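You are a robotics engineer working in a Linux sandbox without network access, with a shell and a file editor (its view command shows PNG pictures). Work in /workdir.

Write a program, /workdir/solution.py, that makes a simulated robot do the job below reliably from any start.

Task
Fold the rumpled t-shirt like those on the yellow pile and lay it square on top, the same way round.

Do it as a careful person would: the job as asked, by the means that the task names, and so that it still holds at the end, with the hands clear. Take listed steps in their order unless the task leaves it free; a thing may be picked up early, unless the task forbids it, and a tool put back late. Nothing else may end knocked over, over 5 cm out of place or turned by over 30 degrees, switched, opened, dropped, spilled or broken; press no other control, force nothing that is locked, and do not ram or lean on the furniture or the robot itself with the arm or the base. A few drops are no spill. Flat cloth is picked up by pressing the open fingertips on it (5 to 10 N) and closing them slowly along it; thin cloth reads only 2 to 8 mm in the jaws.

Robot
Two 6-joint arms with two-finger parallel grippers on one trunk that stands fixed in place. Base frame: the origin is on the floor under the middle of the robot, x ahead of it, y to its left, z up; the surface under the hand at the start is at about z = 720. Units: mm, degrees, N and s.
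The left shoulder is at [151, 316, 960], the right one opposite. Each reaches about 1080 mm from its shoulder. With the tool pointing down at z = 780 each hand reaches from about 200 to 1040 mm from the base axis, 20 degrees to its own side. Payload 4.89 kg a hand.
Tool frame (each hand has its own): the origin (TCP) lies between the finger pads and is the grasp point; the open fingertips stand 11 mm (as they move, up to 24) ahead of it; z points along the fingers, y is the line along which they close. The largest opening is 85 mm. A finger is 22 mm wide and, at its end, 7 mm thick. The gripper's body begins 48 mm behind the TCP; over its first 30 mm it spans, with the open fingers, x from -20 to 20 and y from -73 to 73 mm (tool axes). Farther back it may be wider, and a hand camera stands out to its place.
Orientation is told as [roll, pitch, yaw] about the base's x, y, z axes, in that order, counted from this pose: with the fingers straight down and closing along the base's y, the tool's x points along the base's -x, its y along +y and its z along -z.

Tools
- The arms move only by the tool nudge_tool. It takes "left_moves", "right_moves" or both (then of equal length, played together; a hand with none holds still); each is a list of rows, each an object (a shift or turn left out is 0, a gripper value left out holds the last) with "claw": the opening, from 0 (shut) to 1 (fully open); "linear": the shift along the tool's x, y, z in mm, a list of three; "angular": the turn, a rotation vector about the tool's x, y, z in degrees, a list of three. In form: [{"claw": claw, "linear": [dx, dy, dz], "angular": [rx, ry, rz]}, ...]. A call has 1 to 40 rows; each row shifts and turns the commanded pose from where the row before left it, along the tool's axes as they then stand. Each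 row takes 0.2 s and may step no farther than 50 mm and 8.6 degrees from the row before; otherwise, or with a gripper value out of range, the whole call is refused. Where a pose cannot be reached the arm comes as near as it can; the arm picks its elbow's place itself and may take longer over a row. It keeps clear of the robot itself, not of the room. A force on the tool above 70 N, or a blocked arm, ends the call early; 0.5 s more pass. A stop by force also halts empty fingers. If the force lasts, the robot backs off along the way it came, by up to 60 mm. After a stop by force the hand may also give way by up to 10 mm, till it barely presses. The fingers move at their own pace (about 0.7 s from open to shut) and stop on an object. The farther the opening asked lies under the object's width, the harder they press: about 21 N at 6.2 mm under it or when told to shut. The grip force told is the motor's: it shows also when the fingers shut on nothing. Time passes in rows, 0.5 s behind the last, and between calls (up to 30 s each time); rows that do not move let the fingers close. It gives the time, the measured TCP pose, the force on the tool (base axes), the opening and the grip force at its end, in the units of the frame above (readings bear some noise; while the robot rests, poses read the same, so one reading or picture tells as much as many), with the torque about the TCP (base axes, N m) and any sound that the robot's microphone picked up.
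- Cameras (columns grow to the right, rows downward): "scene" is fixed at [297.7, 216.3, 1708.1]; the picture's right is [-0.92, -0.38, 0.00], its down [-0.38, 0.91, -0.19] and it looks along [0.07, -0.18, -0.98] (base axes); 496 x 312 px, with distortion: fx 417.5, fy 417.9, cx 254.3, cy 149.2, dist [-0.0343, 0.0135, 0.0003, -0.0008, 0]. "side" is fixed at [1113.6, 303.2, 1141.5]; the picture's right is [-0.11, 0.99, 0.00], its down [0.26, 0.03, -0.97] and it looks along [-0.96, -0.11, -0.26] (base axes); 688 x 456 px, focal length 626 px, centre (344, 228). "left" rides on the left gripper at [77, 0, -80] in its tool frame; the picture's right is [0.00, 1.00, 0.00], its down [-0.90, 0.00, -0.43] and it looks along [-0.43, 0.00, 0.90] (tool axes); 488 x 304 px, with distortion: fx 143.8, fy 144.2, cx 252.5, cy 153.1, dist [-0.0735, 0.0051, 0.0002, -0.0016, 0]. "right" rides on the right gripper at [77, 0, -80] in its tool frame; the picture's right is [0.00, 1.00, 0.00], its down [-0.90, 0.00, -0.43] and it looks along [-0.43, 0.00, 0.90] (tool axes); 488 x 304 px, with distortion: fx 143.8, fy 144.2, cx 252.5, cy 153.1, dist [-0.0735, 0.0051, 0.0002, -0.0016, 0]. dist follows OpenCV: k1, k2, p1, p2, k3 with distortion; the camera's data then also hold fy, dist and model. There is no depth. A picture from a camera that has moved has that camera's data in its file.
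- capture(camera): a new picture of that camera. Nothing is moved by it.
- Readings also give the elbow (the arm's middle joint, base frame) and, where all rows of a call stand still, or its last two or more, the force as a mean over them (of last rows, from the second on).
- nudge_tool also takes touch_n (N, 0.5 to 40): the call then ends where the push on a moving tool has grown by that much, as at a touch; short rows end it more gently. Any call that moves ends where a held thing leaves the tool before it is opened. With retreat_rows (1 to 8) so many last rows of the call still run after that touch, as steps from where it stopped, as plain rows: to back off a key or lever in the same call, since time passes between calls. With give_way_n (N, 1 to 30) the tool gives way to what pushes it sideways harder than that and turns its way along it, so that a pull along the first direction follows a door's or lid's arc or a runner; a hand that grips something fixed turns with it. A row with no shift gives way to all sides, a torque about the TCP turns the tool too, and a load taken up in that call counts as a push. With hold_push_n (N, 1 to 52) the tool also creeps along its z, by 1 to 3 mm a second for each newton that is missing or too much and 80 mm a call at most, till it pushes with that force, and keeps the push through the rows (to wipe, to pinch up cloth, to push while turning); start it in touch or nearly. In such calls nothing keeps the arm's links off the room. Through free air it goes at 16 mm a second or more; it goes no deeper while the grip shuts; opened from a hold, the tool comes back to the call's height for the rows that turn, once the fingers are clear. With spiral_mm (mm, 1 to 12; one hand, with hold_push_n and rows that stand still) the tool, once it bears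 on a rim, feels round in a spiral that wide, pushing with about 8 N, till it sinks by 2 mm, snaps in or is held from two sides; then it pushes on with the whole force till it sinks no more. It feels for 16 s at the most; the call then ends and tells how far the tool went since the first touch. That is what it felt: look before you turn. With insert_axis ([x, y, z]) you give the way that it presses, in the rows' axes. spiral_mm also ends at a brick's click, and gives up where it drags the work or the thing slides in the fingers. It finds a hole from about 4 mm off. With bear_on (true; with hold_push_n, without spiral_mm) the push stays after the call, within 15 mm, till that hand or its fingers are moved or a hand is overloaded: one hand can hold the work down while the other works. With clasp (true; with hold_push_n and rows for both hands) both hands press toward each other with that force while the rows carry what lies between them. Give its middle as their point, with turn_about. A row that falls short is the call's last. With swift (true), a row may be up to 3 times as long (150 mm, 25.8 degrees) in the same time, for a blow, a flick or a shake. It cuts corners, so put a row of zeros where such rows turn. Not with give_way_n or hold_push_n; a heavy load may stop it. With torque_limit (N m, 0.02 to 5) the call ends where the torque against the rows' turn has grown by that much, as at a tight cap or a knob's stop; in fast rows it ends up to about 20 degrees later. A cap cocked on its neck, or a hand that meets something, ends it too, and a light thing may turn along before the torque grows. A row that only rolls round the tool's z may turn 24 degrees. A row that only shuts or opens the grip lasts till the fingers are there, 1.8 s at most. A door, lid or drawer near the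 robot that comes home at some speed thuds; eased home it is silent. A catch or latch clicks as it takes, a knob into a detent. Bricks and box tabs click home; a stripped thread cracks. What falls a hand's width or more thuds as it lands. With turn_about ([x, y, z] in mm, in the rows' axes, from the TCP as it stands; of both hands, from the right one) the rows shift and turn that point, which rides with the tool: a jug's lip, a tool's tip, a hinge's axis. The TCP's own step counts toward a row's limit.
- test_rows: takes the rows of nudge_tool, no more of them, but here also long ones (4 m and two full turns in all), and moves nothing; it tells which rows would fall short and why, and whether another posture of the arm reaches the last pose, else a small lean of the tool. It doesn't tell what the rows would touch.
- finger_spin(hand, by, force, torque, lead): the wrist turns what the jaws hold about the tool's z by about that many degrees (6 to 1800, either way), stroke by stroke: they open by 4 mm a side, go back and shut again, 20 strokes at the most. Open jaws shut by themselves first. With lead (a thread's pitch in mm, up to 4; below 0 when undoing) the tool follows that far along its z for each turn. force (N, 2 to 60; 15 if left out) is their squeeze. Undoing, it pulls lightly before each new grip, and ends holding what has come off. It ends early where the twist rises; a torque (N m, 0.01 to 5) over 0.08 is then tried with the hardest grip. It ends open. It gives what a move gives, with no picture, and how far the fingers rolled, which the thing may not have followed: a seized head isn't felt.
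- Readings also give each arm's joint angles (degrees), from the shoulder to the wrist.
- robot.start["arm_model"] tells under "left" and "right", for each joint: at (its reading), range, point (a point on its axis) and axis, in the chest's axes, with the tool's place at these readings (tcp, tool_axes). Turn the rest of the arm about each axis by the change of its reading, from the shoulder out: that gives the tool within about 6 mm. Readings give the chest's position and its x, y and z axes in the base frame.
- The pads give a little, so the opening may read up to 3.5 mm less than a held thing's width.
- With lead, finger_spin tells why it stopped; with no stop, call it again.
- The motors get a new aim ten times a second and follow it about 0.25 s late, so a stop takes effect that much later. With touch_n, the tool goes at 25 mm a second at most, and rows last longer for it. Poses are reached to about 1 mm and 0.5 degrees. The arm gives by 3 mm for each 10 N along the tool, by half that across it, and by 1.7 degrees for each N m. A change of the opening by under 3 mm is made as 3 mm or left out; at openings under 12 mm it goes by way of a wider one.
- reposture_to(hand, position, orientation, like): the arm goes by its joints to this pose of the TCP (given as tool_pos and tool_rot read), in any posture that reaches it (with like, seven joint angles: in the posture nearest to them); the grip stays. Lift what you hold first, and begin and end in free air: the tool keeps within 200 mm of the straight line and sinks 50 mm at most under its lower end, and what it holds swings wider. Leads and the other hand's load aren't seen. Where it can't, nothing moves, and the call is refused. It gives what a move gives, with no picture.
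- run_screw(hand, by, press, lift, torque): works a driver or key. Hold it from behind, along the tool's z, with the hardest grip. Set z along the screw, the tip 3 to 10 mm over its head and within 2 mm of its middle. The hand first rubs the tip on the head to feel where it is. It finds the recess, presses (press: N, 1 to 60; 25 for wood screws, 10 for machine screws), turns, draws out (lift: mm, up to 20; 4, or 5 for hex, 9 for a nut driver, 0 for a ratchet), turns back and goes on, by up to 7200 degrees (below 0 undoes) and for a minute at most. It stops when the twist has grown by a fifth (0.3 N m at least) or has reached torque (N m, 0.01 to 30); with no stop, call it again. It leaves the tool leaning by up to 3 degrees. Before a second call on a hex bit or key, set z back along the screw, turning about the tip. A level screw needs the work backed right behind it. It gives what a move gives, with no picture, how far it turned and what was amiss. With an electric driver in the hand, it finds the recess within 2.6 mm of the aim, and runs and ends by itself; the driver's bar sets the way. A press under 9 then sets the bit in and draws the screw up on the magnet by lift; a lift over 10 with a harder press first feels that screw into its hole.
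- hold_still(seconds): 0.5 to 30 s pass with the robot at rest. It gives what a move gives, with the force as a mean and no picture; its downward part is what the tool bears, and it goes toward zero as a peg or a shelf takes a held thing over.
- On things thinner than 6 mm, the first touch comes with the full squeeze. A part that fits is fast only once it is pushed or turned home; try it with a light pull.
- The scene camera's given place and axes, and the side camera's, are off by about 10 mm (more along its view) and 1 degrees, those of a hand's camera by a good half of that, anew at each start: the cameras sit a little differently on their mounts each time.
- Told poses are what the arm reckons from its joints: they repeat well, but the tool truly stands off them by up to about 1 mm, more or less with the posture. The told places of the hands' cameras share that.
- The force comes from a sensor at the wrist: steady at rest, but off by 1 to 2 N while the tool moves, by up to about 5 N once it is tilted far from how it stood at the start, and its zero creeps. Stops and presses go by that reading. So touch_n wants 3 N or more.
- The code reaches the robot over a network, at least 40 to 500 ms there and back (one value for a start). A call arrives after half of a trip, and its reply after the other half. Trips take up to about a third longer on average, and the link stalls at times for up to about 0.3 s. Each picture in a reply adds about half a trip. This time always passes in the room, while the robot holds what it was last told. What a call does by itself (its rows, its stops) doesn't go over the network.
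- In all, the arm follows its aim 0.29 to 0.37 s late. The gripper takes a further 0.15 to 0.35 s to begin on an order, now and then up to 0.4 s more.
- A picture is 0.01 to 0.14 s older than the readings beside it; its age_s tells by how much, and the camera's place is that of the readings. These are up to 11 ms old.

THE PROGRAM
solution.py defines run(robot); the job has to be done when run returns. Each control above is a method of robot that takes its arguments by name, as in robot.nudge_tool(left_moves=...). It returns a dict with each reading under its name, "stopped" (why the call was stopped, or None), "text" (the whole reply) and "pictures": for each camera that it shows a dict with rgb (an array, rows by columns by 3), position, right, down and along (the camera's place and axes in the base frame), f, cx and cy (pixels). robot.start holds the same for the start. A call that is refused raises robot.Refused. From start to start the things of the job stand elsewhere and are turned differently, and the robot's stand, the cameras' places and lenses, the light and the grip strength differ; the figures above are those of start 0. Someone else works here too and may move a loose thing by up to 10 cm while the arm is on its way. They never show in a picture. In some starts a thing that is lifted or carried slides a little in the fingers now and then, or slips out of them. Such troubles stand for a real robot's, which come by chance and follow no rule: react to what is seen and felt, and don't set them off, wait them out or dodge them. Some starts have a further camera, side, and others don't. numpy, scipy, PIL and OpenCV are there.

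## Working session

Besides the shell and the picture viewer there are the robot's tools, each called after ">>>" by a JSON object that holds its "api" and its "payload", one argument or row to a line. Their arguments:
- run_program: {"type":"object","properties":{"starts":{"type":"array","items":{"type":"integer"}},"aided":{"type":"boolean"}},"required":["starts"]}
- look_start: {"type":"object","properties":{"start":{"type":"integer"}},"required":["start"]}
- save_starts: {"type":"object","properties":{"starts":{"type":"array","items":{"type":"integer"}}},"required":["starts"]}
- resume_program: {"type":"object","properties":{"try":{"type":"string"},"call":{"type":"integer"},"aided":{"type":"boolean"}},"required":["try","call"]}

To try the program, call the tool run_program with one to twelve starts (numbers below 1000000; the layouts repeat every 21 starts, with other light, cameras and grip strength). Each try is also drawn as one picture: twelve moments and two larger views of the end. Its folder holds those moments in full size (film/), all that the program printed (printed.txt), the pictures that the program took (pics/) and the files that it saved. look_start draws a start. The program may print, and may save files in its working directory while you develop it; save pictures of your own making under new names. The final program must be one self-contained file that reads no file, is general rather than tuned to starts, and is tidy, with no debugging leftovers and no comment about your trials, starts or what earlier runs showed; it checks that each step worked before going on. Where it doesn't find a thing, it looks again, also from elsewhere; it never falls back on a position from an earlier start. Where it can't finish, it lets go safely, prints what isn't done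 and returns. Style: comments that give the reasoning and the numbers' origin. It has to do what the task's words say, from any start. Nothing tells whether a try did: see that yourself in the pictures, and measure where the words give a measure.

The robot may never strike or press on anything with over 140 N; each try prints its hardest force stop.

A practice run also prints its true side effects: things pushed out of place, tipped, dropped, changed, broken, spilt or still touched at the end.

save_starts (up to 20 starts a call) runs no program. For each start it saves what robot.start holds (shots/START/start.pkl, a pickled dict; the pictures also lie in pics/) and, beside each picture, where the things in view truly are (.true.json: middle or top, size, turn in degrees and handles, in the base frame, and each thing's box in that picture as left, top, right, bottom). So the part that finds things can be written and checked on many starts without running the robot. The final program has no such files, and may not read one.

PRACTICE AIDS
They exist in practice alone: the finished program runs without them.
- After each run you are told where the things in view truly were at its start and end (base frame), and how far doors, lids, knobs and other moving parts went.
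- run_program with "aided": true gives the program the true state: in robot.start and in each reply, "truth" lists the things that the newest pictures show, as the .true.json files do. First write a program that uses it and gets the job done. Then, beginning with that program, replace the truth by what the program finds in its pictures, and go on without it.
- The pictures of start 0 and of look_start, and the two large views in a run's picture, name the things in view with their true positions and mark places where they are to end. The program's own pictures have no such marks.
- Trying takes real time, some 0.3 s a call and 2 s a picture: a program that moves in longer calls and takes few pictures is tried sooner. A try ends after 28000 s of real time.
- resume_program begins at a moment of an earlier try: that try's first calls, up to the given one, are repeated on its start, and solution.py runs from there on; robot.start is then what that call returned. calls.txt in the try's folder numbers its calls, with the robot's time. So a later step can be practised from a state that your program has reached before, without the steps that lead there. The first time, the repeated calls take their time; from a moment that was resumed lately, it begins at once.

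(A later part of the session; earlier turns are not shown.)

```bash
cd /workdir; cat src/c_eye.py | head -420
```

```text
# ---------------------------------------------------------------- pictures

CELL = 2.0                 # of the top view; a hand camera resolves about 3 mm at the table
GRID = np.stack(np.meshgrid(np.arange(100, 1400, CELL), np.arange(-900, 900, CELL), indexing="ij"), -1)


def project(view, points):
    """Pixel places of base-frame points, with the lens's distortion."""
    c = (points - view["position"]) @ np.array([view["right"], view["down"], view["along"]]).T
    depth = np.maximum(c[..., 2], 1e-3)
    x, y = c[..., 0] / depth, c[..., 1] / depth
    k1, k2, p1, p2, k3 = view.get("dist", np.zeros(5))
    r2 = np.minimum(x * x + y * y, 100)
    radial = 1 + r2 * (k1 + r2 * (k2 + r2 * k3))
    column = view["f"] * (x * radial + 2 * p1 * x * y + p2 * (r2 + 2 * x * x)) + view["cx"]
    row = view.get("fy", view["f"]) * (y * radial + p1 * (r2 + 2 * y * y) + 2 * p2 * x * y) + view["cy"]
    return np.where((r2 < 9)[..., None], np.stack([column, row], -1), -1000.0)


def on_plane(xy, z):
    return np.concatenate([xy, np.full(xy.shape[:-1] + (1,), z)], -1)


def sample(view, pixels):
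    return cv2.remap(view["rgb"], pixels.astype(np.float32), None, cv2.INTER_CUBIC).astype(np.float32)


def top_view(view, z, places=GRID):
    """The picture as it falls on the level plane at height z."""
    return sample(view, project(view, on_plane(places, z)))


def remounted(view, error):
    """The view with its camera turned and shifted on the mount (camera axes)."""
    axes = np.array([view["right"], view["down"], view["along"]])
    right, down, along = Rotation.from_rotvec(error[:3], degrees=True).as_matrix().T @ axes
    return dict(view, right=right, down=down, along=along, position=view["position"] + error[3:] @ axes)


# Ratios of the colour channels hold in light and shade. The cloth has red 1.2 to
# 1.5 times green and blue under half of green; the table has red under 0.9 of green.

def is_cloth(rgb):
    r, g, b = np.moveaxis(rgb + 1, -1, 0)
    return (r > 1.06 * g) & (g > 0.56 * r) & (b < 0.64 * g) & (r > 30)


def is_table(rgb):
    r, g, b = np.moveaxis(rgb + 1, -1, 0)
    return (g > 1.06 * r) & (g > 0.93 * b) & (g > 30)


def ink(rgb):
    """0 on plain cloth, about 1 on the dark print, which is as blue as it is green."""
    return np.clip(((rgb[..., 2] + 5) / (rgb[..., 1] + 5) - 0.5) / 0.4, 0, 1)


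def patches(mask, least_area):
    """The mask's separate patches with their holes filled, largest first."""
    count, labels, stats, _ = cv2.connectedComponentsWithStats(mask.astype(np.uint8), connectivity=4)
    order = sorted(range(1, count), key=lambda i: -stats[i, 4])
    found = []
    for i in order:
        if stats[i, 4] * CELL ** 2 >= least_area:
            filled = np.zeros(mask.shape, np.uint8)
            contours, _ = cv2.findContours((labels == i).astype(np.uint8), cv2.RETR_EXTERNAL, cv2.CHAIN_APPROX_NONE)
            found.append(cv2.drawContours(filled, contours, -1, 1, -1) > 0)
    return found


def opened(mask, size):
    kernel = cv2.getStructuringElement(cv2.MORPH_ELLIPSE, (size, size))
    return cv2.morphologyEx(mask.astype(np.uint8), cv2.MORPH_OPEN, kernel) > 0


def polygon_mask(corners):
    """The cells inside the convex hull of some points."""
    cells = np.round((corners - GRID[0, 0]) / CELL)[:, ::-1].astype(np.int32)
    return cv2.fillConvexPoly(np.zeros(GRID.shape[:2], np.uint8), cv2.convexHull(cells), 1) > 0


class Table:
    """The green top as a rectangle: its turn, and its four edges in its own axes."""

    def __init__(self, views):
        votes = sum(opened(is_table(top_view(v, TABLE_Z)), 5).astype(int) for v in views)
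        tops = patches(votes > 0, 200 * 200)
        if not tops:
            raise Setback("no table in sight")
        points = GRID[tops[0]][::7]
        turn = cv2.minAreaRect(points.astype(np.float32))[2]
        self.angle = (turn + 45) % 90 - 45
        local = Frame((0, 0), self.angle).local(points)
        self.edges = np.concatenate([np.percentile(local, 0.3, 0), np.percentile(local, 99.7, 0)])

    def corners(self, inset=0):
        x0, y0, x1, y1 = self.edges + inset * vec(1, 1, -1, -1)
        frame = Frame((0, 0), self.angle)
        return np.array([frame.point(x, y) for x, y in ((x0, y0), (x1, y0), (x1, y1), (x0, y1))])

    def inset_of(self, points):
        """How far points lie inside the nearest edge."""
        local = Frame((0, 0), self.angle).local(points)
        return np.minimum(local - self.edges[:2], self.edges[2:] - local).min(-1)

    def edge_points(self, angle, edges, which, along, outward=0.0):
        """Points on the edges; which is 0 to 3 for the least x and y, then the greatest."""
        across = edges[which] + np.where(which < 2, -1, 1) * outward
        x, y = np.where(which % 2 == 0, across, along), np.where(which % 2 == 0, along, across)
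        frame = Frame((0, 0), angle)
        return on_plane(x[:, None] * frame.u + y[:, None] * frame.v, TABLE_Z)

    def find_edges(self, view, reach):
        """Where the green ends in a picture, looking up to reach pixels across each edge."""
        spans = [np.arange(self.edges[1 - k % 2] + 40, self.edges[3 - k % 2] - 40, 12) for k in range(4)]
        which, along = np.repeat(range(4), list(map(len, spans))), np.concatenate(spans)
        pixels = project(view, self.edge_points(self.angle, self.edges, which, along))
        tangent = project(view, self.edge_points(self.angle, self.edges, which, along + 1)) - pixels
        outward = project(view, self.edge_points(self.angle, self.edges, which, along, 1)) - pixels
        normal = tangent[:, ::-1] * (1, -1) / np.maximum(np.linalg.norm(tangent, axis=1), 1e-9)[:, None]
        scale = (normal * outward).sum(1)
        normal *= np.sign(scale)[:, None]
        offsets = np.arange(-reach - 3, reach + 3.01, 0.25)
        lines = pixels[:, None] + normal[:, None] * offsets[:, None]
        height, width = view["rgb"].shape[:2]
        usable = (abs(scale) > 0.12) & ((lines > 2) & (lines < (width - 3, height - 3))).all((1, 2))
        colours = sample(view, lines)
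        green = is_table(colours)
        found = []
        for i in np.flatnonzero(usable & green[:, :12].all(1) & ~green[:, -8:].any(1)):
            end = int(np.clip(np.argmin(green[i]), 12, len(offsets) - 13))
            inside, outside = colours[i, end - 12:end - 8].mean(0), colours[i, end + 8:end + 12].mean(0)
            change = outside - inside
            if is_cloth(outside) or np.linalg.norm(change) < 25:
                continue
            # The share of the way that still has the inner colour gives the edge within a pixel.
            share = np.clip((colours[i, end - 10:end + 11] - inside) @ change / (change @ change), 0, 1)
            place = offsets[end + 10] + 0.125 - 0.25 * share.sum()
            found.append((which[i], along[i], *(pixels[i] + place * normal[i]), *normal[i]))
        return np.array(found).reshape(-1, 6)

    def calibrate(self, views):
        """Fit the edges and both hand cameras' mounting errors to views from several poses.

        The told places are off by some 5 mm and half a degree, which makes up to
        12 mm at the table: too much to pinch a hem by its last 10 mm.
        """
        x = np.concatenate([np.zeros(12), [self.angle], self.edges])
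        spread = np.tile([0.6] * 3 + [6.0] * 3, 2)

        def mounts(x):
            return {"left": x[:6], "right": x[6:12]}

        def misses(x):
            parts = [x[:12] / spread, (x[13:] - self.edges) / 100]
            for (h, view), e in zip(views, seen):
                points = self.edge_points(x[12], x[13:], e[:, 0].astype(int), e[:, 1])
                # Neighbouring edge points share their errors, hence the light weight.
                parts.append(((project(remounted(view, mounts(x)[h]), points) - e[:, 2:4]) * e[:, 4:]).sum(1) / 0.8)
            return np.concatenate(parts)

        for reach in (9, 5, 2.5):
            seen = [self.find_edges(remounted(view, mounts(x)[h]), reach) for h, view in views]
            x = least_squares(misses, x, loss=table_loss, x_scale=np.r_[spread, 0.5, [5] * 4], max_nfev=25).x
            self.angle, self.edges = x[12], x[13:]
        return mounts(x)


def table_loss(squares):
    """Cauchy loss for edge points, as fingers and arms hide edges; plain for the 16 priors."""
    loss = np.array([np.log1p(squares), 1 / (1 + squares), -1 / (1 + squares) ** 2])
    loss[:, :16] = [squares[:16], np.ones(16), np.zeros(16)]
    return loss


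class Folded:
    """A folded shirt, such as the pile's top one: a frame at its middle, its size and its height."""

    def __init__(self, frame, length, width, top):
        self.frame, self.length, self.width, self.top = frame, length, width, top
        self.emblem = None     # where in the frame its print lies

    def corners(self, grown=0):
        return np.array([self.frame.point(a * (self.length / 2 + grown), b * (self.width / 2 + grown))
                         for a, b in ((1, 1), (1, -1), (-1, -1), (-1, 1))])

    def distance(self, points):
        beyond = abs(self.frame.local(points)) - (self.length / 2, self.width / 2)
        return np.linalg.norm(np.maximum(beyond, 0), axis=-1) + np.minimum(beyond.max(-1), 0)

    def cover(self, view, grown=12):
        """The cells of the table that the pile hides in a view."""
        eye = view["position"]
        foot = self.corners(grown)
        top = eye[:2] + (foot - eye[:2]) * (eye[2] - CLOTH_Z) / (eye[2] - self.top)
        return polygon_mask(np.concatenate([foot, top]))


def local_grid(frame, reach):
    steps = np.arange(-reach, reach + 1, CELL)
    u, v = np.meshgrid(steps, steps, indexing="ij")
    return u, v, frame.origin + u[..., None] * frame.u + v[..., None] * frame.v


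def print_height(first, second, middle):
    """The height at which two views of a print agree best."""
    places = local_grid(Frame(middle, 0), 80)[2]
    heights = np.arange(TABLE_Z, TABLE_Z + 160, 2)
    scores = []
    for z in heights:
        # The places slide along the first view's rays, so that they stay on the print.
        eye = first["position"]
        shifted = eye[:2] + (places - eye[:2]) * (eye[2] - z) / (eye[2] - CLOTH_Z)
        a, b = (top_view(view, z, shifted)[..., 0].ravel() for view in (first, second))
        scores.append(np.corrcoef(a, b)[0, 1] if min(a.std(), b.std()) > 1 else 0)
    return heights[np.argmax(scores)], max(scores)


def find_print(view, z, frame, angles):
    """The frame of the print near a frame's origin, trying these angles, and how well it matches.

    As seen on the pile, the print is a dark block of letters, 75 by 64 mm, with
    paler waves, 36 by 116 mm, on its side away from the collar.
    """
    u, v, _ = local_grid(frame, 74)
    pattern = ((abs(u - 22) < 37) & (abs(v) < 28 + 0.17 * u)) + 0.55 * ((abs(u + 43) < 18) & (abs(v) < 58))
    pattern = cv2.GaussianBlur(pattern.astype(np.float32), (0, 0), 2)
    best, best_match = None, -1
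    for angle in angles:
        turned = Frame(frame.origin, wrap(angle))
        red = top_view(view, z, local_grid(turned, 74 + 36)[2])[..., 0]
        _, match, _, (column, row) = cv2.minMaxLoc(cv2.matchTemplate(-red, pattern, cv2.TM_CCOEFF_NORMED))
        if match > best_match:
            best, best_match = Frame(turned.point(row * CELL - 36, column * CELL - 36), turned.angle), match
    return best, best_match


def cloth_near(view, near, z):
    """The points of the pile-sized patch of cloth that lies about there, if any."""
    for patch in patches(opened(is_cloth(top_view(view, z)), 3), 150 * 150):
        if np.linalg.norm(GRID[patch].mean(0) - near) < 160:
            return GRID[patch]
    return None


def measure_pile(view, near, top):
    """The pile in a view from above, or None if no printed rectangle lies there."""
    points = cloth_near(view, near, top - 8)      # its outline lies half a shirt's thickness lower
    if points is None:
        return None
    turn = cv2.minAreaRect(points.astype(np.float32))[2]
    emblem, match = find_print(view, top, Frame(points.mean(0), 0), turn + 90 * np.arange(4))
    pile = fit_box(points, Frame(points.mean(0), emblem.angle), top)
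    pile.emblem = pile.frame.local(emblem.origin)
    return pile if match > 0.6 and 0.85 < len(points) * CELL ** 2 / (pile.length * pile.width) < 1.1 else None


def edge_profile(local, axis, sign, places, width=10):
    """How far a patch reaches along one axis, in bands across the other."""
    reach = np.full(len(places), np.nan)
    for i, place in enumerate(places):
        band = local[abs(local[:, 1 - axis] - place) <= width / 2, axis] * sign
        if len(band):
            reach[i] = np.percentile(band, 100 * max(0, 1 - 0.25 * width / CELL / len(band))) + CELL / 2
    return sign * reach


def slope_of(places, values):
    """Median slope between points half the range apart: steady against a dent."""
    half = len(places) // 2
    return np.nanmedian((values[half:2 * half] - values[:half]) / (places[half:2 * half] - places[:half]))


def fit_box(points, frame, top):
    """The rectangle that is square to a folded shirt's sides and foot."""
    for _ in range(2):
        local = frame.local(points)
        low, high = np.percentile(local, 1, 0), np.percentile(local, 99, 0)
        us, vs = (np.linspace(low[k] + 30, high[k] - 30, 16) for k in (0, 1))
        sides = [edge_profile(local, 1, s, us) for s in (-1, 1)]
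        ends = [edge_profile(local, 0, s, vs) for s in (-1, 1)]
        slope = (slope_of(us, sides[0]) + slope_of(us, sides[1]) - slope_of(vs, ends[0])) / 3
        (v0, v1), (u0, u1) = np.nanmedian(sides, 1), np.nanmedian(ends, 1)
        frame = Frame(frame.point((u0 + u1) / 2, (v0 + v1) / 2), frame.angle + np.degrees(np.arctan(slope)))
    return Folded(frame, u1 - u0, v1 - v0, top)


class Outline:
    """The loose shirt as seen from above."""

    def __init__(self, mask, image):
        self.points = GRID[mask]
        self.area = len(self.points) * CELL ** 2
        self.red = image[..., 0]
        self.middle = self.points.mean(0)
        self.hull = cv2.convexHull(self.points.astype(np.float32))[:, 0].astype(float)
        # Letters cut by a fold leave notches in the mask, in which no table shows.
        closed = cv2.morphologyEx(mask.astype(np.uint8), cv2.MORPH_CLOSE, np.ones((15, 15), np.uint8))
        solid = closed & ~is_table(image) | mask
        cells = max(cv2.findContours(solid, cv2.RETR_EXTERNAL, cv2.CHAIN_APPROX_NONE)[0], key=len)[:, 0]
        self.rim = GRID[cells[:, 1], cells[:, 0]]
        # The outline's own blur looks like ink.
        inner = cv2.erode(closed, np.ones((7, 7), np.uint8)) & solid
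        self.print_area = (inner & (ink(image) > 0.4)).sum() * CELL ** 2

    def inside(self, tip, radius=28):
        """The middle of the cloth round a point of the outline: a place to pinch."""
        return self.points[np.linalg.norm(self.points - tip, axis=1) < radius].mean(0)

    def farthest(self, direction):
        return self.hull[np.argmax(self.hull @ direction)]

    def corner(self, frame, end, side, along, across):
        """The place that lies so far inside a corner; end and side are the signs of its u and v."""
        local = frame.local(self.points) * (end, side)
        u, v = local[np.argmax(local.sum(1))]
        u_edge = local[abs(local[:, 1] - (v - across)) < 9, 0].max() + CELL / 2
        v_edge = local[abs(local[:, 0] - (u - along)) < 9, 1].max() + CELL / 2
        return frame.point(end * (u_edge - along), side * (v_edge - across))

    def ends(self):
        gaps = np.linalg.norm(self.hull[:, None] - self.hull, axis=2)
        return self.hull[list(np.unravel_index(gaps.argmax(), gaps.shape))]

    def sleeves(self):
        """Both sleeves' tips, if the shirt lies folded along its diagonal.

        The free sleeve then stands some 280 mm off the fold, a third of the way
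        from the hem corner; the other sleeve is the fold's far end.
        """
        a, b = self.ends()
        length = np.linalg.norm(b - a)
        along = unit(b - a)
        across = leftward(along) * np.sign((self.middle - a) @ leftward(along))
        depth = (self.points - a) @ across
        if length < DIAGONAL - 70 or not 200 < depth.max() < 350 or depth.min() < -70:
            return None
        if (self.points[depth > depth.max() - 40].mean(0) - a) @ along > length / 2:
            a, b, along = b, a, -along
        free = self.farthest(across - 0.6 * along)
        if not SLEEVE_SPAN - 110 < np.linalg.norm(free - b) < SLEEVE_SPAN + 40:
            return None
        return self.inside(free, 34), self.inside(b, 40)

    def hem_corners(self):
        """Places to pinch both hem corners, if the hem shows as a straight edge of a half-open shirt."""
        corners = cv2.approxPolyDP(self.rim.astype(np.float32), 6, True)[:, 0]
        indices = [np.linalg.norm(self.rim - corner, axis=1).argmin() for corner in corners]
        best, longest = None, BODY_WIDTH - 90      # pleats shorten it
        for first, last in itertools.permutations(indices, 2):
            # The rim runs anticlockwise, so the cloth lies to the left of an edge.
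            rim, end = np.roll(self.rim, -first, 0), (last - first) % len(self.rim)
            local = Frame(rim[0], bearing(rim[end] - rim[0])).local(rim)
            # Within 12 cells the rim has to turn inward at both corners, and the body lies square to its hem.
            turns = bearing(local[-12] * (-1, 1)), bearing(local[(end + 12) % len(rim)] - local[end])
            if (longest < local[end, 0] < BODY_WIDTH + 10 and abs(local[:end, 1]).max() < 17
                    and min(turns) > 50 and local[:, 1].max() > BODY_LENGTH - 80):
                best, longest = [self.inside(rim[0], 34), self.inside(rim[end], 34)], local[end, 0]
        return best

    def hem(self):
        """A frame at the middle of the hem, if the lower body lies open."""
        corners = cv2.approxPolyDP(self.hull.astype(np.float32), 8, True)[:, 0].astype(float)
        us, vs = np.arange(35, 200, 12.0), np.arange(-130, 131, 13.0)
        best, least = None, 9.0
        for a, b in itertools.combinations(corners, 2):
            if abs(np.linalg.norm(b - a) - BODY_WIDTH) > 45:
                continue
            inward = leftward(unit(b - a))
            frame = Frame((a + b) / 2, bearing(inward * np.sign((self.middle - a) @ inward)))
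            if frame.local(self.hull)[:, 0].min() < -35:
                continue
            for _ in range(3):
                local = frame.local(self.points)
                right, left = (edge_profile(local, 1, s, us) for s in (-1, 1))
                foot = edge_profile(local, 0, -1, vs)
                if np.isnan(np.r_[left, right, foot]).any():
                    break
                slope = (slope_of(us, left) + slope_of(us, right) - slope_of(vs, foot)) / 3
                frame = Frame(frame.point(np.median(foot), np.median(left + right) / 2 - slope * us.mean()),
                              frame.angle + np.degrees(np.arctan(slope)))
            else:
                width = np.median(left - right)
                miss = max(left.std(), right.std(), foot.std(), abs(width - BODY_WIDTH) / 4)
                if miss < least:
                    best, least = frame, miss
        return best

    def is_spread(self, hem):
        """Whether collar and shoulders lie out as well. A sleeve may lie doubled, as it is folded in anyway."""
        u, v = hem.local(self.points).T
        return (u.max() > BODY_LENGTH - 35 and min(v.max(), -v.min()) > BODY_WIDTH / 2 + 22
                and all((u[abs(v - side * 150) < 5] > BODY_LENGTH - 85).any() for side in (1, -1)))

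    def is_face_up(self, hem):
        """The print covers 4000 square mm, unless the collar has flopped over.

        The flap then hides it on a shirt that lies face up, and on one that lies
        face down it shows the top row of letters as a dark stretch along the fold.
        """
        if self.print_area > 1800:
            return True
        right, left = edge_profile(hem.local(self.points), 0, 1, (-70, 70), 30)
        if not min(right, left) < BODY_LENGTH - 70:
            return False
        v, depth = np.meshgrid(np.arange(-84, 85, 2.0), np.arange(6, 15, 2.0))
        u = (right + left) / 2 + (left - right) * v / 140 - depth
        cells = (hem.origin + u[..., None] * hem.u + v[..., None] * hem.v - GRID[0, 0]) / CELL
        red = ndimage.map_coordinates(self.red, np.moveaxis(cells, -1, 0), order=1)
        return red[abs(v) < 32].mean() > 0.88 * red[abs(v) > 54].mean()

    def side_edge(self, hem, side):
        """A frame that runs along one side from the hem, and how far that side is from straight."""
        local = hem.local(self.points)
        us = np.arange(25, 410, 16.0)
        edge = edge_profile(local, 1, side, us)
        slope = slope_of(us, edge)
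        offset = np.nanmedian(edge - slope * us)
        frame = Frame(hem.point(0, offset), hem.angle + np.degrees(np.arctan(slope)))
```

```bash
cd /workdir; tail -3 src/c_eye.py; cat src/d_job.py | head -300
```

```text
        offset = np.nanmedian(edge - slope * us)
        frame = Frame(hem.point(0, offset), hem.angle + np.degrees(np.arctan(slope)))
        return frame, abs(np.nan_to_num(edge - slope * us - offset, nan=99)).max()


# ---------------------------------------------------------------- the job

TIME_LIMIT = 1500          # seconds; spreading, folding and stacking take 300 to 500
PINCH_Z = TABLE_Z + 4      # the pressing does the last millimetres
SHARED_SPOT = vec(540, 0)  # the middle of what both upright tools reach
BITE = 28                  # a pinch this wide holds well and leaves no lasting roll
BRUSH = 30                 # the way that an opened finger brushes on over a pinched edge
MISSING = "the shirt is neither on the table nor on the pile"


def footprint(*half):
    """Points all along an outline, given by its left half."""
    corners = np.array(half + tuple((u, -v) for u, v in reversed(half)), float)
    return np.concatenate([np.linspace(a, b, 5)[:-1] for a, b in zip(corners, np.roll(corners, -1, 0))])


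# The table that the shirt and the hands need in laying it down; u runs from the hands the way they went.
TRAILED = footprint((-20, 20), (-200, 90), (-420, 90), (-490, 40))
WIDE_LAID = footprint((25, 295), (-90, 295), (-200, 190), (-375, 175))
SLEEVES_LAID = footprint((25, 265), (-90, 265), (-200, 175), (-375, 175))
HEM_LAID = footprint((25, 180), (-150, 175), (-285, 220), (-355, 260), (-415, 170), (-460, 50))


def edge_strokes(hold, stations):
    """Strokes for two hands that pinch an edge at the sides of the frame hold, closing along its u.

    Each station gives the edge's middle, its height, its turn since the pinch and the hands' span.
    """
    return [[Way(at_height(xy + side * span / 2 * leftward(toward(hold.angle + turn)), z), hold.angle + turn - 90)
             for xy, z, turn, span in stations] for side in (1, -1)]


def leant(strokes, direction, angles, shares):
    """The strokes with the fingertips swung one way: by an angle for each stroke, times a share for each waypoint."""
    return [[way._replace(lean=lean_to(direction, angle * share)) for way, share in zip(stroke, shares)]
            for stroke, angle in zip(strokes, angles)]


def part(tracks, first, last=None):
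    return {h: track[first:last] for h, track in tracks.items()}


class Job:
    def __init__(self, robot):
        self.hands = Hands(robot)
        self.mounts = {h: np.zeros(6) for h in HANDS}
        self.table = self.pile = self.shirt_at = None
        self.home = None       # the pile's own place, while it is drawn in
        self.misses = 0        # pinches in a row that took nothing
        self.lays = 0          # tries to spread the shirt since it last hung from one hand

    # ------------------------------------------------------------ looking

    def picture(self, h):
        return remounted(self.hands.capture(h), self.mounts[h])

    def viewpoint(self, point, z):
        """The pose that puts a hand's camera over a point, with the fingers out of its way.

        The camera sees from 22 degrees behind the tool's axis to the fingertips
        40 degrees before it; a lean of 10 degrees centres that range.
        """
        return Way(at_height(point + (68, 0), z - 116), 0.0, lean_to(vec(-1, 0), 10), claw=1.0)

    def view_over(self, point, z):
        """A picture from as nearly above a point as the nearer arm allows."""
        h = "left" if point[1] > 0 else "right"
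        base = self.hands.arms[h].base[:2]
        outward, distance = unit(point - base), np.linalg.norm(point - base)
        if distance < 740:
            pose = self.viewpoint(base + outward * max(distance, 260), z)
        else:
            # Turned round and leaning outward, the hand carries its camera 36 mm beyond
            # the fingertips. Stopping 70 mm short keeps the fingers out of the way.
            tip = base + outward * (min(distance - 70, 980) - 36)
            pose = Way(at_height(tip, z - 124), bearing(outward) + 168 * SIDE[h], lean_to(outward, 20), claw=1.0)
        self.hands.travel({h: pose, OTHER[h]: self.hands.parked(OTHER[h])})
        return self.picture(h)

    def views_of_print(self, middle):
        """A view from above, the height of the print there, and how sure that height is."""
        aside = self.view_over(middle + (0, 130), TABLE_Z + 360)
        above = self.view_over(middle, TABLE_Z + 360)
        return (above, *print_height(above, aside, middle))

    def survey(self, ahead=520):
        """Find the table, the cameras' errors, the pile and the rumpled shirt."""
        views = [(h, self.hands.robot.start["pictures"][h]) for h in HANDS]
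        # Other yaws and heights tell a camera's own error from the table's place.
        for x, y, z, yaw in ((40, 250, 1080, 0), (0, 250, 1060, -90), (0, 280, 1060, 70), (0, 230, 940, 0)):
            self.hands.travel({h: Way(vec(ahead + x, y * SIDE[h], z), yaw * SIDE[h], claw=1.0) for h in HANDS})
            views += [(h, self.hands.capture(h)) for h in HANDS]
        self.table = Table([view for _, view in views])
        self.mounts = self.table.calibrate(views)
        # Fingers and arms hide parts of each view, so the views vote; 40 mm is half a heap's height.
        tops = [top_view(remounted(view, self.mounts[h]), TABLE_Z + 40) for h, view in views]
        cloth, table = (sum(test(top).astype(int) for top in tops) for test in (is_cloth, is_table))
        things = patches(opened((cloth > table) & (self.table.inset_of(GRID) > 0), 15), 120 * 120)
        self.pile = self.find_pile(things)
        middles = [GRID[thing].mean(0) for thing in things]
        self.shirt_at = next((m for m in middles if self.pile.distance(m) > 0), SHARED_SPOT)

    def find_pile(self, things):
        """Look closely at each patch of cloth, the squarest first, till one is a printed pile."""
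        def squareness(thing):
            return thing.sum() * CELL ** 2 / np.prod(cv2.minAreaRect(GRID[thing].astype(np.float32))[1])

        for thing in sorted(things, key=squareness, reverse=True):
            middle = GRID[thing].mean(0)
            view, top, agreement = self.views_of_print(middle)
            pile = measure_pile(view, middle, top) if agreement > 0.6 else None
            if pile:
                return pile
        raise Setback("no pile in sight")

    def check_pile(self):
        """Measure the pile anew, as someone may have moved it."""
        for _ in range(3):
            near = self.pile.frame.origin
            pile = measure_pile(self.view_over(near, TABLE_Z + 360), near, self.pile.top)
            if not pile:
                return self.survey()
            self.pile = pile
            if np.linalg.norm(pile.frame.origin - near) < 30:
                return

    def clearance(self, points):
        """How far points lie from the table's edges and from the pile, which the hand's body must pass."""
        return np.minimum(self.table.inset_of(points), self.pile.distance(points) - 20)

    def loose_cloth(self, view, least_area, z=CLOTH_Z):
        image = top_view(view, z)
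        mask = opened(is_cloth(image), 3) & (self.table.inset_of(GRID) > 0) & ~self.pile.cover(view)
        return [Outline(patch, image) for patch in patches(mask, least_area)]

    def look(self, height=510, z=CLOTH_Z):
        """The shirt's outline from straight above; if it is not where it was, look all over the table."""
        middle = self.table.corners().mean(0)
        for spot in [self.shirt_at] + [middle + (corner - middle) / 2 for corner in self.table.corners()]:
            for _ in range(3):
                found = self.loose_cloth(self.view_over(spot, TABLE_Z + height), 80 * 80, z)
                if not found:
                    break
                self.shirt_at = (found[0].hull.min(0) + found[0].hull.max(0)) / 2
                if (abs(self.shirt_at - spot) < (45, 120)).all():
                    break
                spot = self.shirt_at
            if found:
                return found[0]
        raise Lost("no loose shirt in sight")

    def place(self, outline, angle, leeway=20, near=SHARED_SPOT):
        """A frame, turned about as asked, in which the outline lies on free table near a spot."""
        middles = near + np.mgrid[-120:121:10, -300:301:10].reshape(2, -1).T
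        centre = (outline.min(0) + outline.max(0)) / 2
        best, best_score = None, -np.inf
        for turn in range(-leeway, leeway + 1, 5):
            axes = Frame((0, 0), angle + turn)
            offsets = (outline - centre) @ np.array([axes.u, axes.v])
            free = self.clearance(middles[:, None] + offsets).min(1)
            scores = np.minimum(free, 45) - 0.8 * abs(turn) - 0.001 * (((middles - near) * (2, 1)) ** 2).sum(1)
            if scores.max() > best_score:
                best, best_score = Frame(middles[scores.argmax()] - axes.point(*centre), axes.angle), scores.max()
        return best

    # ------------------------------------------------------------ pinching

    def bite(self):
        """The width of the next pinch: wider after each miss."""
        return BITE + 8 * self.misses

    def inset(self):
        """How far inside an edge to pinch, so that the outer finger stands just on it."""
        return self.bite() / 2 + 2

    def take(self, choices, extra_width=0):
        """Pinch at the start of the best of several sets of strokes; gives the tracks that follow."""
        tracks, margin = self.hands.assign(choices)
        if margin < 5:
            raise Setback("the arms cannot reach the shirt")
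        try:
            self.hands.pinch({h: track[0] for h, track in tracks.items()}, self.bite() + extra_width)
        except Miss:
            self.misses = min(self.misses + 1, 3)
            raise
        self.misses = 0
        return part(tracks, 1)

    def take_tip(self, shirt, tip, pointing):
        """Pinch a tip of cloth with a free hand, the fingers on either side of it if they can be."""
        spot = at_height(shirt.inside(tip, self.bite()), PINCH_Z)
        self.take([[[Way(spot, pointing + turn)]] for turn in (0, 30, -30, 60, -60)], 6)

    def insist(self, step, *arguments):
        """Do a step that looks and then pinches; after a miss, look and pinch again."""
        for _ in range(2):
            try:
                return step(*arguments)
            except Miss:
                pass
        return step(*arguments)

    # ------------------------------------------------------------ spreading the shirt

    def flatten(self):
        """Work the shirt till it lies flat on its face with its collar towards the robot."""
        while self.hands.state["t"] < TIME_LIMIT:
            if self.hands.held:
                self.stretch_out()
            shirt = self.look()
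            hem, sleeves = shirt.hem(), shirt.sleeves()
            if hem and shirt.is_spread(hem) and not shirt.is_face_up(hem) and abs(wrap(hem.angle - 180)) < 45:
                return hem
            # It takes one lay by the sleeves and two by the hem. Many more mean a misread outline.
            self.lays += 1
            if hem and self.lays < 8:
                self.lay_by_hem(shirt, hem)
            elif sleeves and self.lays < 2 + self.misses:
                self.lay_by_sleeves(shirt, sleeves)
            else:
                self.take_by_an_end(shirt)
        raise Setback("the shirt is not spread out")

    def take_by_an_end(self, shirt):
        """Pinch a rumpled shirt where it sticks out most, and where there is room for the hand.

        If it lies stretched between two ends, those have been tried, so take what is farthest from both.
        """
        a, b = shirt.ends()
        if np.linalg.norm(b - a) > BODY_LENGTH - 30:
            scores = abs((shirt.hull - a) @ leftward(unit(b - a)))
        else:
            scores = np.linalg.norm(shirt.hull - shirt.middle, axis=1)
        scores += 4 * np.minimum(self.clearance(shirt.hull), 50)
        scores -= np.maximum(np.linalg.norm(shirt.hull - SHARED_SPOT, axis=1) - 300, 0)
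        tip = shirt.hull[scores.argmax()]
        self.take_tip(shirt, tip, bearing(tip - shirt.middle))

    def stretch_out(self):
        """From any hold, get two far ends of the shirt and lay it down by them.

        What hangs lowest is what lies farthest along the cloth. Taking that with
        the other hand, again and again, leads to both sleeves or to a sleeve and
        the opposite hem corner: the only pairs that stretch beyond the sleeves' span.
        """
        hands, self.lays = self.hands, 0
        goal = self.place(WIDE_LAID, 0, 15)
        hang = goal.point(-400, 0)
        for _ in range(6):
            holder, = hands.held
            lane = self.place(TRAILED, 90 * SIDE[holder], 30)
            self.trail(holder, lane)
            self.insist(self.take_trailing_end, OTHER[holder], lane)
            span = min(hands.span(), SLEEVE_SPAN - 20)
            hands.move({h: [hands.shifted(h, z=max(0, 860 - hands.at[h].tip[2])),
                            Way(at_height(hang + SIDE[h] * span / 2 * goal.v, TABLE_Z + 385), -90 * SIDE[h])]
                        for h in HANDS})
            if hands.tauten(DIAGONAL - 10) > SLEEVE_SPAN + 10:
                return self.lay(goal, 330)
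            # With the hands near each other, the end that is let go falls clear of the pile.
            hands.move(hands.spaced(280))
            hands.release([holder], 50 * SIDE[holder] * goal.v, 60, 20)
        raise Setback("no two far ends found")

    def trail(self, holder, lane):
        """Let the shirt hang from one hand and trail its end along the lane, under the other's camera."""
        hands, free = self.hands, OTHER[holder]
        yaw, landing = -45 * SIDE[holder], lane.point(-440, 0)
        away = hands.parked(free)._replace(tip=vec(330, 620 * SIDE[free], 1060))
        self.shirt_at = lane.point(-220, 0)
        hands.move({holder: [hands.shifted(holder, z=max(0, 950 - hands.at[holder].tip[2])),
                             Way(at_height(self.shirt_at, TABLE_Z + 470), yaw),
                             Way(at_height(landing, TABLE_Z + DIAGONAL + 15), yaw),
                             Way(at_height(lane.origin, TABLE_Z + 220), yaw)],
                    free: [hands.parked(free), away, away, self.viewpoint(landing, TABLE_Z + 380)]})

    def take_trailing_end(self, h, lane):
        if self.misses:
            self.hands.travel({h: self.viewpoint(lane.point(-440, 0), TABLE_Z + 380)})
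        for shirt in self.loose_cloth(self.picture(h), 40 * 40):
            tip = shirt.farthest(-lane.u)
            if abs(lane.local(tip)[1]) < 200 and lane.local(tip)[0] < -100:
                return self.take_tip(shirt, tip, lane.angle + 180)
        raise Setback("the shirt's end is not in sight")

    def lay(self, goal, length):
        """Lay the hanging shirt down, drawing the held edge to the goal and a little beyond its own length."""
        hands = self.hands
        middle = (hands.at["left"].tip + hands.at["right"].tip) / 2
        # The hands start off level, so that the lowest end trails as it touches down.
        stations = [middle + at_height(100 * goal.u, -80), at_height(goal.origin, TABLE_Z + 6)]
        hands.move({h: [way._replace(tip=way.tip - middle + stations[0]), Way(way.tip - middle + stations[1], way.yaw)]
                    for h, way in hands.at.items()})
        hands.release(HANDS, BRUSH * goal.u)
        self.shirt_at = goal.point(-length / 2, 0)

    def relay(self, shirt, grips, length, outline, directions, extra_width, limit):
        """Lift the shirt by two points and lay it down anew, in the first of the ways that the arms can do.
```

```bash
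cd /workdir; cat src/d_job.py | sed -n 300,600p
```

```text
        """Lift the shirt by two points and lay it down anew, in the first of the ways that the arms can do.

        A direction is the way the hands go in laying, and whether that turns the shirt over.
        """
        middle, span = (grips[0] + grips[1]) / 2, np.linalg.norm(grips[0] - grips[1])
        normal = leftward(unit(grips[0] - grips[1]))
        hold = Frame(middle, bearing(normal * np.sign((middle - shirt.middle) @ normal)))
        for angle, over in directions:
            # Half a turn would cross the arms.
            if abs(wrap(angle + 180 * over - hold.angle)) > 140:
                continue
            goal = self.place(outline, angle)
            turn = wrap(goal.angle + 180 * over - hold.angle)
            hang, top = goal.point(-length - 40, 0), length + 15
            stations = [(middle, PINCH_Z, 0, span)]
            stations += [(middle + (hang - middle) * way, TABLE_Z + top * rise, turn * turned, span - 6)
                         for way, rise, turned in ((0.3, 0.45, 0), (0.55, 0.75, 1 / 3), (0.8, 0.95, 2 / 3), (1, 1, 1))]
            stations += [(hang, TABLE_Z + top, turn, limit), (goal.origin, PINCH_Z, turn, limit)]
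            # Where the shirt hangs to one side, the nearer wrist has to lean away from the other arm.
            outward = toward(180 + wrap(goal.angle) / 2)
            choices = [leant(edge_strokes(hold, stations), outward, leans, (0, 0, 0.4, 0.8, 1, 1, 0))
                       for leans in ((0, 0), (25, 0), (0, 25), (45, 0), (0, 45))]
            if self.hands.assign(choices)[1] > SAFE_MARGIN:
                self.hands.move(part(self.take(choices, extra_width), 0, -2))
                self.hands.tauten(limit)
                return self.lay(goal, length)
        self.take_by_an_end(shirt)

    def lay_by_sleeves(self, shirt, sleeves):
        """Hanging from its sleeves the body falls open. Turning it over lets the collar flop on top."""
        body = bearing(shirt.middle - (sleeves[0] + sleeves[1]) / 2)
        angles = sorted((0, 180, 90, -90), key=lambda a: abs(wrap(a - body)) + 40 * (a % 180 != 0))
        self.relay(shirt, sleeves, 370, SLEEVES_LAID, [(a, True) for a in angles[:2]], 14, SLEEVE_SPAN + 10)

    def lay_by_hem(self, shirt, hem):
        """Hanging from its hem the shirt spreads fully; it may need a quarter turn on the way.

        The sleeves come to lie out when the shirt is turned over, so a quarter turn should end face up.
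        """
        grips = [shirt.corner(hem, -1, side, self.inset(), 16) for side in (1, -1)]
        face_up = shirt.is_face_up(hem)
        directions = [(0, face_up)] + [(angle, over) for over in (not face_up, face_up) for angle in (90, -90)]
        self.relay(shirt, grips, BODY_LENGTH - 15, HEM_LAID, directions, 0, BODY_WIDTH + 10)

    # ------------------------------------------------------------ folding

    def fold(self, grips, direction, distances):
        """Carry the pinched places over by their distances, on arcs low enough not to pull the rest along."""
        strokes = []
        for grip, distance in zip(grips, distances):
            stroke = [Way(at_height(grip, PINCH_Z), bearing(direction) - 90)]
            for phase in np.linspace(0, np.pi, 7)[1:]:
                xy = grip + direction * distance * (1 - np.cos(phase)) / 2
                z = TABLE_Z + 10 * phase / np.pi + 0.375 * distance * np.sin(phase)
                stroke.append(stroke[0]._replace(tip=at_height(xy, z)))
            strokes.append(stroke)
        self.hands.move(self.take([strokes]), step=35)
        self.hands.release(HANDS, BRUSH * direction)

    def fold_side(self, frame, side):
        """Fold one side in by its hem corner and its sleeve; the frame lies at the middle of the hem."""
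        shirt = self.look()
        line = self.pile.width / 2 - 2      # the last fold presses the sides out a little
        if side < 0:
            # The second fold runs parallel to where the first one really is.
            edge, crookedness = shirt.side_edge(frame, 1)
            if crookedness > 15 or abs(frame.local(edge.point(240, 0))[1] - line) > 22:
                raise Setback("the first side is not folded straight")
            frame = Frame(edge.point(0, -line), edge.angle)
        grips = [shirt.corner(frame, -1, side, 18, self.inset()),
                 shirt.inside(shirt.farthest(side * frame.v + 0.35 * frame.u), 17 + self.bite())]
        self.fold(grips, -side * frame.v, [2 * (side * frame.local(grip)[1] - line) for grip in grips])

    def fold_in_half(self, angle):
        """Bring the hem up to the collar."""
        shirt = self.look()
        strip = fit_box(shirt.points, Frame(shirt.middle, angle), CLOTH_Z)
        frame = strip.frame
        u, v = frame.local(shirt.hull).T
        if (strip.length < BODY_LENGTH - 45 or abs(strip.width - self.pile.width) > 22
                or abs(v).max() > strip.width / 2 + 17):
            raise Setback("the sides are not folded to the pile's width")
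        grips = [shirt.corner(frame, -1, side, self.inset(), 24) for side in (1, -1)]
        # The collar's points stand 18 mm above the back of the neck.
        self.fold(grips, frame.u, [u.max() - 18 - strip.length / 2 - 2 * frame.local(grip)[0] for grip in grips])
        self.shirt_at = frame.point(strip.length / 4, 0)

    # ------------------------------------------------------------ onto the pile

    def slide_pile(self, goal):
        """Clasp the pile's lowest shirt by its two ends and slide the pile into the frame goal."""
        hands, pile = self.hands, self.pile
        ends = {h: SIDE[h] * np.sign(pile.frame.u[1]) for h in HANDS}
        across = np.clip(pile.frame.local(SHARED_SPOT)[1], -55, 55)

        def poses(frames, places, z=TABLE_Z + 13):
            """Shut fingers at half a shirt's height, the hands and their cameras leaning away from the pile."""
            return {h: [Way(at_height(f.point(*places[h]), z), bearing(ends[h] * f.u) - 180 * SIDE[h],
                            lean_to(-ends[h] * f.u, 20), 0.0) for f in frames] for h in HANDS}

        def clasp(tracks):
            # 10 N holds with some three times the pile's friction on the table.
            hands.move(tracks, step=15, hold_push_n=10, clasp=True)
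            hands.at.update({h: hands.at[h]._replace(tip=hands.tip(h)) for h in HANDS})
            if abs(hands.span() - pile.length - 20) > 30:
                raise Setback("the pile is not between the hands")

        beside = {h: (ends[h] * (pile.length / 2 + 38), across) for h in HANDS}
        hands.travel({h: track[0] for h, track in poses([pile.frame], beside, pile.top + 80).items()})
        hands.move(poses([pile.frame], beside), step=30)
        clasp({h: [hands.shifted(h, rows=10)] for h in HANDS})
        turn = wrap(goal.angle - pile.frame.angle)
        frames = [Frame(pile.frame.origin + (goal.origin - pile.frame.origin) * t, pile.frame.angle + turn * t)
                  for t in np.linspace(0, 1, 9)[1:]]
        clasp(poses(frames, {h: pile.frame.local(hands.tip(h)[:2]) for h in HANDS}))
        pile.frame = goal
        hands.move({h: poses([goal], beside)[h] + poses([goal], beside, pile.top + 110)[h] for h in HANDS})

    def reach_pile(self):
        """Find the pile as it lies now. If the hands cannot get over it side by side, draw it in."""
        self.check_pile()
        frame = self.pile.frame
        if abs(frame.angle) > 45 or frame.origin[0] > 800:
            self.home = frame
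            # 330 mm beyond the folded shirt's middle leaves room for a hand between the two.
            self.slide_pile(Frame((self.shirt_at[0] + 330, -110 * frame.u[1]), np.clip(frame.angle, -35, 35)))
            self.check_pile()

    def return_pile(self):
        self.slide_pile(self.home)
        self.home = None

    def stack(self, angle):
        """Lift the packet by its foot, hang it over the pile's collar edge and lower it face up."""
        pile = self.pile
        shirt = self.look(330, TABLE_Z + 14)
        packet = fit_box(shirt.points, Frame(shirt.middle, angle), TABLE_Z + 28)
        if max(abs(packet.length - pile.length), abs(packet.width - pile.width), packet.distance(shirt.hull).max()) > 21:
            raise Setback("the folded shirt is not square")
        # The pinch has to be deep enough to keep both halves, or the sides unroll as it hangs.
        bite = self.bite() + 12
        grips = [shirt.corner(packet.frame, -1, side, bite / 2 + 1, 22) for side in (1, -1)]
        middle, span = (grips[0] + grips[1]) / 2, np.linalg.norm(grips[0] - grips[1])
        hold = Frame(middle, packet.frame.angle + 180)
        goal = Frame(pile.frame.origin, pile.frame.angle + 180)
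        turn = wrap(pile.frame.angle - hold.angle)
        hanging = packet.length - bite + 22
        high = pile.top + hanging + 20
        stations = [(middle, PINCH_Z + 3, 0, span), (hold.point(-0.3 * hanging, 0), TABLE_Z + 0.6 * hanging, 0, span),
                    (hold.point(-0.7 * hanging, 0), high, 0, span), (goal.point(-pile.length / 2 - 25, 0), high, turn, span)]
        # The hands swing about the collar's edge, with 35 mm of slack at first so that it stays put.
        for slant in (97, 75, 55, 35, 15, 0):
            u, z = (hanging - 35 * min(1, slant / 55)) * toward(slant)
            stations.append((goal.point(u - packet.length / 2 - 17, 0), pile.top + z + 20, turn, span))
        # The opened fingers brush the foot outward as they rise, and leave over the shirt.
        foot = stations[-1][0]
        stations += [(foot + 22 * goal.u, pile.top + 42, turn, span), (foot + 22 * goal.u, pile.top + 70, turn, span),
                     (pile.frame.origin, pile.top + 130, turn, span)]
        # Close to the robot the wrists may have to lean away from it, the left one first.
        shares = np.interp(range(len(stations)), (4, 7), (0, 1))
        tracks = self.take([leant(edge_strokes(hold, stations), goal.u, leans, shares)
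                            for leans in ((0, 0), (15, 0), (22, 15), (30, 30))], 12)
        self.hands.move(part(tracks, 0, 3), step=40)
        self.hands.move(part(tracks, 3, -3), step=25)
        self.hands.let_go(part(tracks, -3))

    def fault_on_pile(self):
        """What is wrong with the shirt on the pile, or None."""
        pile = self.pile
        view, height, agreement = self.views_of_print(pile.frame.origin)
        emblem, match = find_print(view, height, pile.frame, pile.frame.angle + np.arange(-12, 13, 2))
        along, across = pile.frame.local(emblem.origin) - pile.emblem
        points = cloth_near(view, pile.frame.origin, pile.top + 14)
        beyond = np.inf if points is None else np.sort(pile.distance(points))[-10]
        self.seen = (height - pile.top, agreement, match, along, across, wrap(emblem.angle - pile.frame.angle), beyond)
        if agreement > 0.6 and match > 0.7 and height < pile.top + 8:
            return MISSING
        if agreement < 0.6 or match < 0.65 or height > pile.top + 48:
            return "the shirt does not lie smooth and face up on the pile"
        if max(abs(along) - 5, abs(across), beyond) > 20 or abs(wrap(emblem.angle - pile.frame.angle)) > 8:
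            return "the shirt does not lie square on the pile"
        return None

    def take_off_pile(self):
        """Pinch the shirt in the middle and lift it straight up, lest it drag the pile's top one along."""
        hands, pile = self.hands, self.pile
        points = cloth_near(self.view_over(pile.frame.origin, TABLE_Z + 360), pile.frame.origin, pile.top + 14)
        middle = pile.frame.origin if points is None else points.mean(0)
        # Pressed together, a folded shirt is under 14 mm thick.
        self.take([[[Way(at_height(middle, pile.top + 14), pile.frame.angle + turn)]] for turn in (90, 0)], 14)
        holder, = hands.held
        hands.move({holder: [hands.shifted(holder, z=440)]})

    # ------------------------------------------------------------ the whole

    def recover(self):
        """After a setback keep the shirt in one hand if it is in the air, else let it go."""
        hands = self.hands
        raised = [h for h in hands.held if hands.has_cloth(h) and hands.at[h].tip[2] > TABLE_Z + 110]
        hands.held = set(sorted(raised, key=lambda h: self.clearance(hands.at[h].tip[:2]))[-1:])
        hands.send({h: [{"claw": 0.5}] for h in HANDS if h not in hands.held})
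        with suppress(Setback):
            hands.back_off()
        hands.held = set(filter(hands.has_cloth, hands.held))

    def put_down(self):
        """Lower a shirt that hangs from one hand onto the free middle of the table."""
        hands = self.hands
        for holder in list(hands.held):
            lane = self.place(TRAILED, 90 * SIDE[holder], 30)
            with suppress(Setback):
                self.trail(holder, lane)
                hands.move({holder: [hands.shifted(holder, -120 * lane.u, -170)]})
                hands.release([holder])

    def attempt(self):
        """Spread, fold and stack the shirt; gives what is wrong with it then, or None."""
        try:
            if self.home:
                # Spreading needs the whole table, but first make sure that the shirt is not on the pile.
                self.put_down()
                self.look()
                self.check_pile()
                self.return_pile()
            hem = self.flatten()
        except Lost:
            return self.fault_on_pile()
        for side in (1, -1):
            self.insist(self.fold_side, hem, side)
        self.insist(self.fold_in_half, hem.angle)
        self.reach_pile()
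        self.insist(self.stack, hem.angle)
        return self.fault_on_pile()

    def work(self):
        """Gives what is left undone, or None."""
        fault, setbacks = "the shirt is not folded", 0
        while self.hands.state["t"] < TIME_LIMIT and setbacks < 15:
            try:
                if not self.pile:
                    # Each further survey looks from elsewhere.
                    self.survey(520 + 90 * (setbacks % 3))
                fault = self.attempt()
                if not fault or fault == MISSING or self.hands.state["t"] > TIME_LIMIT - 450:
                    break
                self.insist(self.take_off_pile)
            except Setback as trouble:
                repeated, fault, setbacks = fault == str(trouble), str(trouble), setbacks + 1
                self.recover()
                if repeated:
                    self.put_down()
        return fault

    def leave(self):
        """Empty the hands, put the pile back where it was, and draw the arms away."""
        self.put_down()
        for _ in range(3):
            try:
                if self.home:
                    self.return_pile()
                return self.hands.travel({h: self.hands.parked(h) for h in HANDS})
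            except Setback:
                self.recover()
                with suppress(Setback):
                    self.check_pile()


def run(robot):
    job = Job(robot)
    fault = job.work()
    job.leave()
    if job.home:
        print("Not done: the pile is not back in its place")
    print("Not done: " + fault if fault else "The shirt lies folded on the pile.")
```

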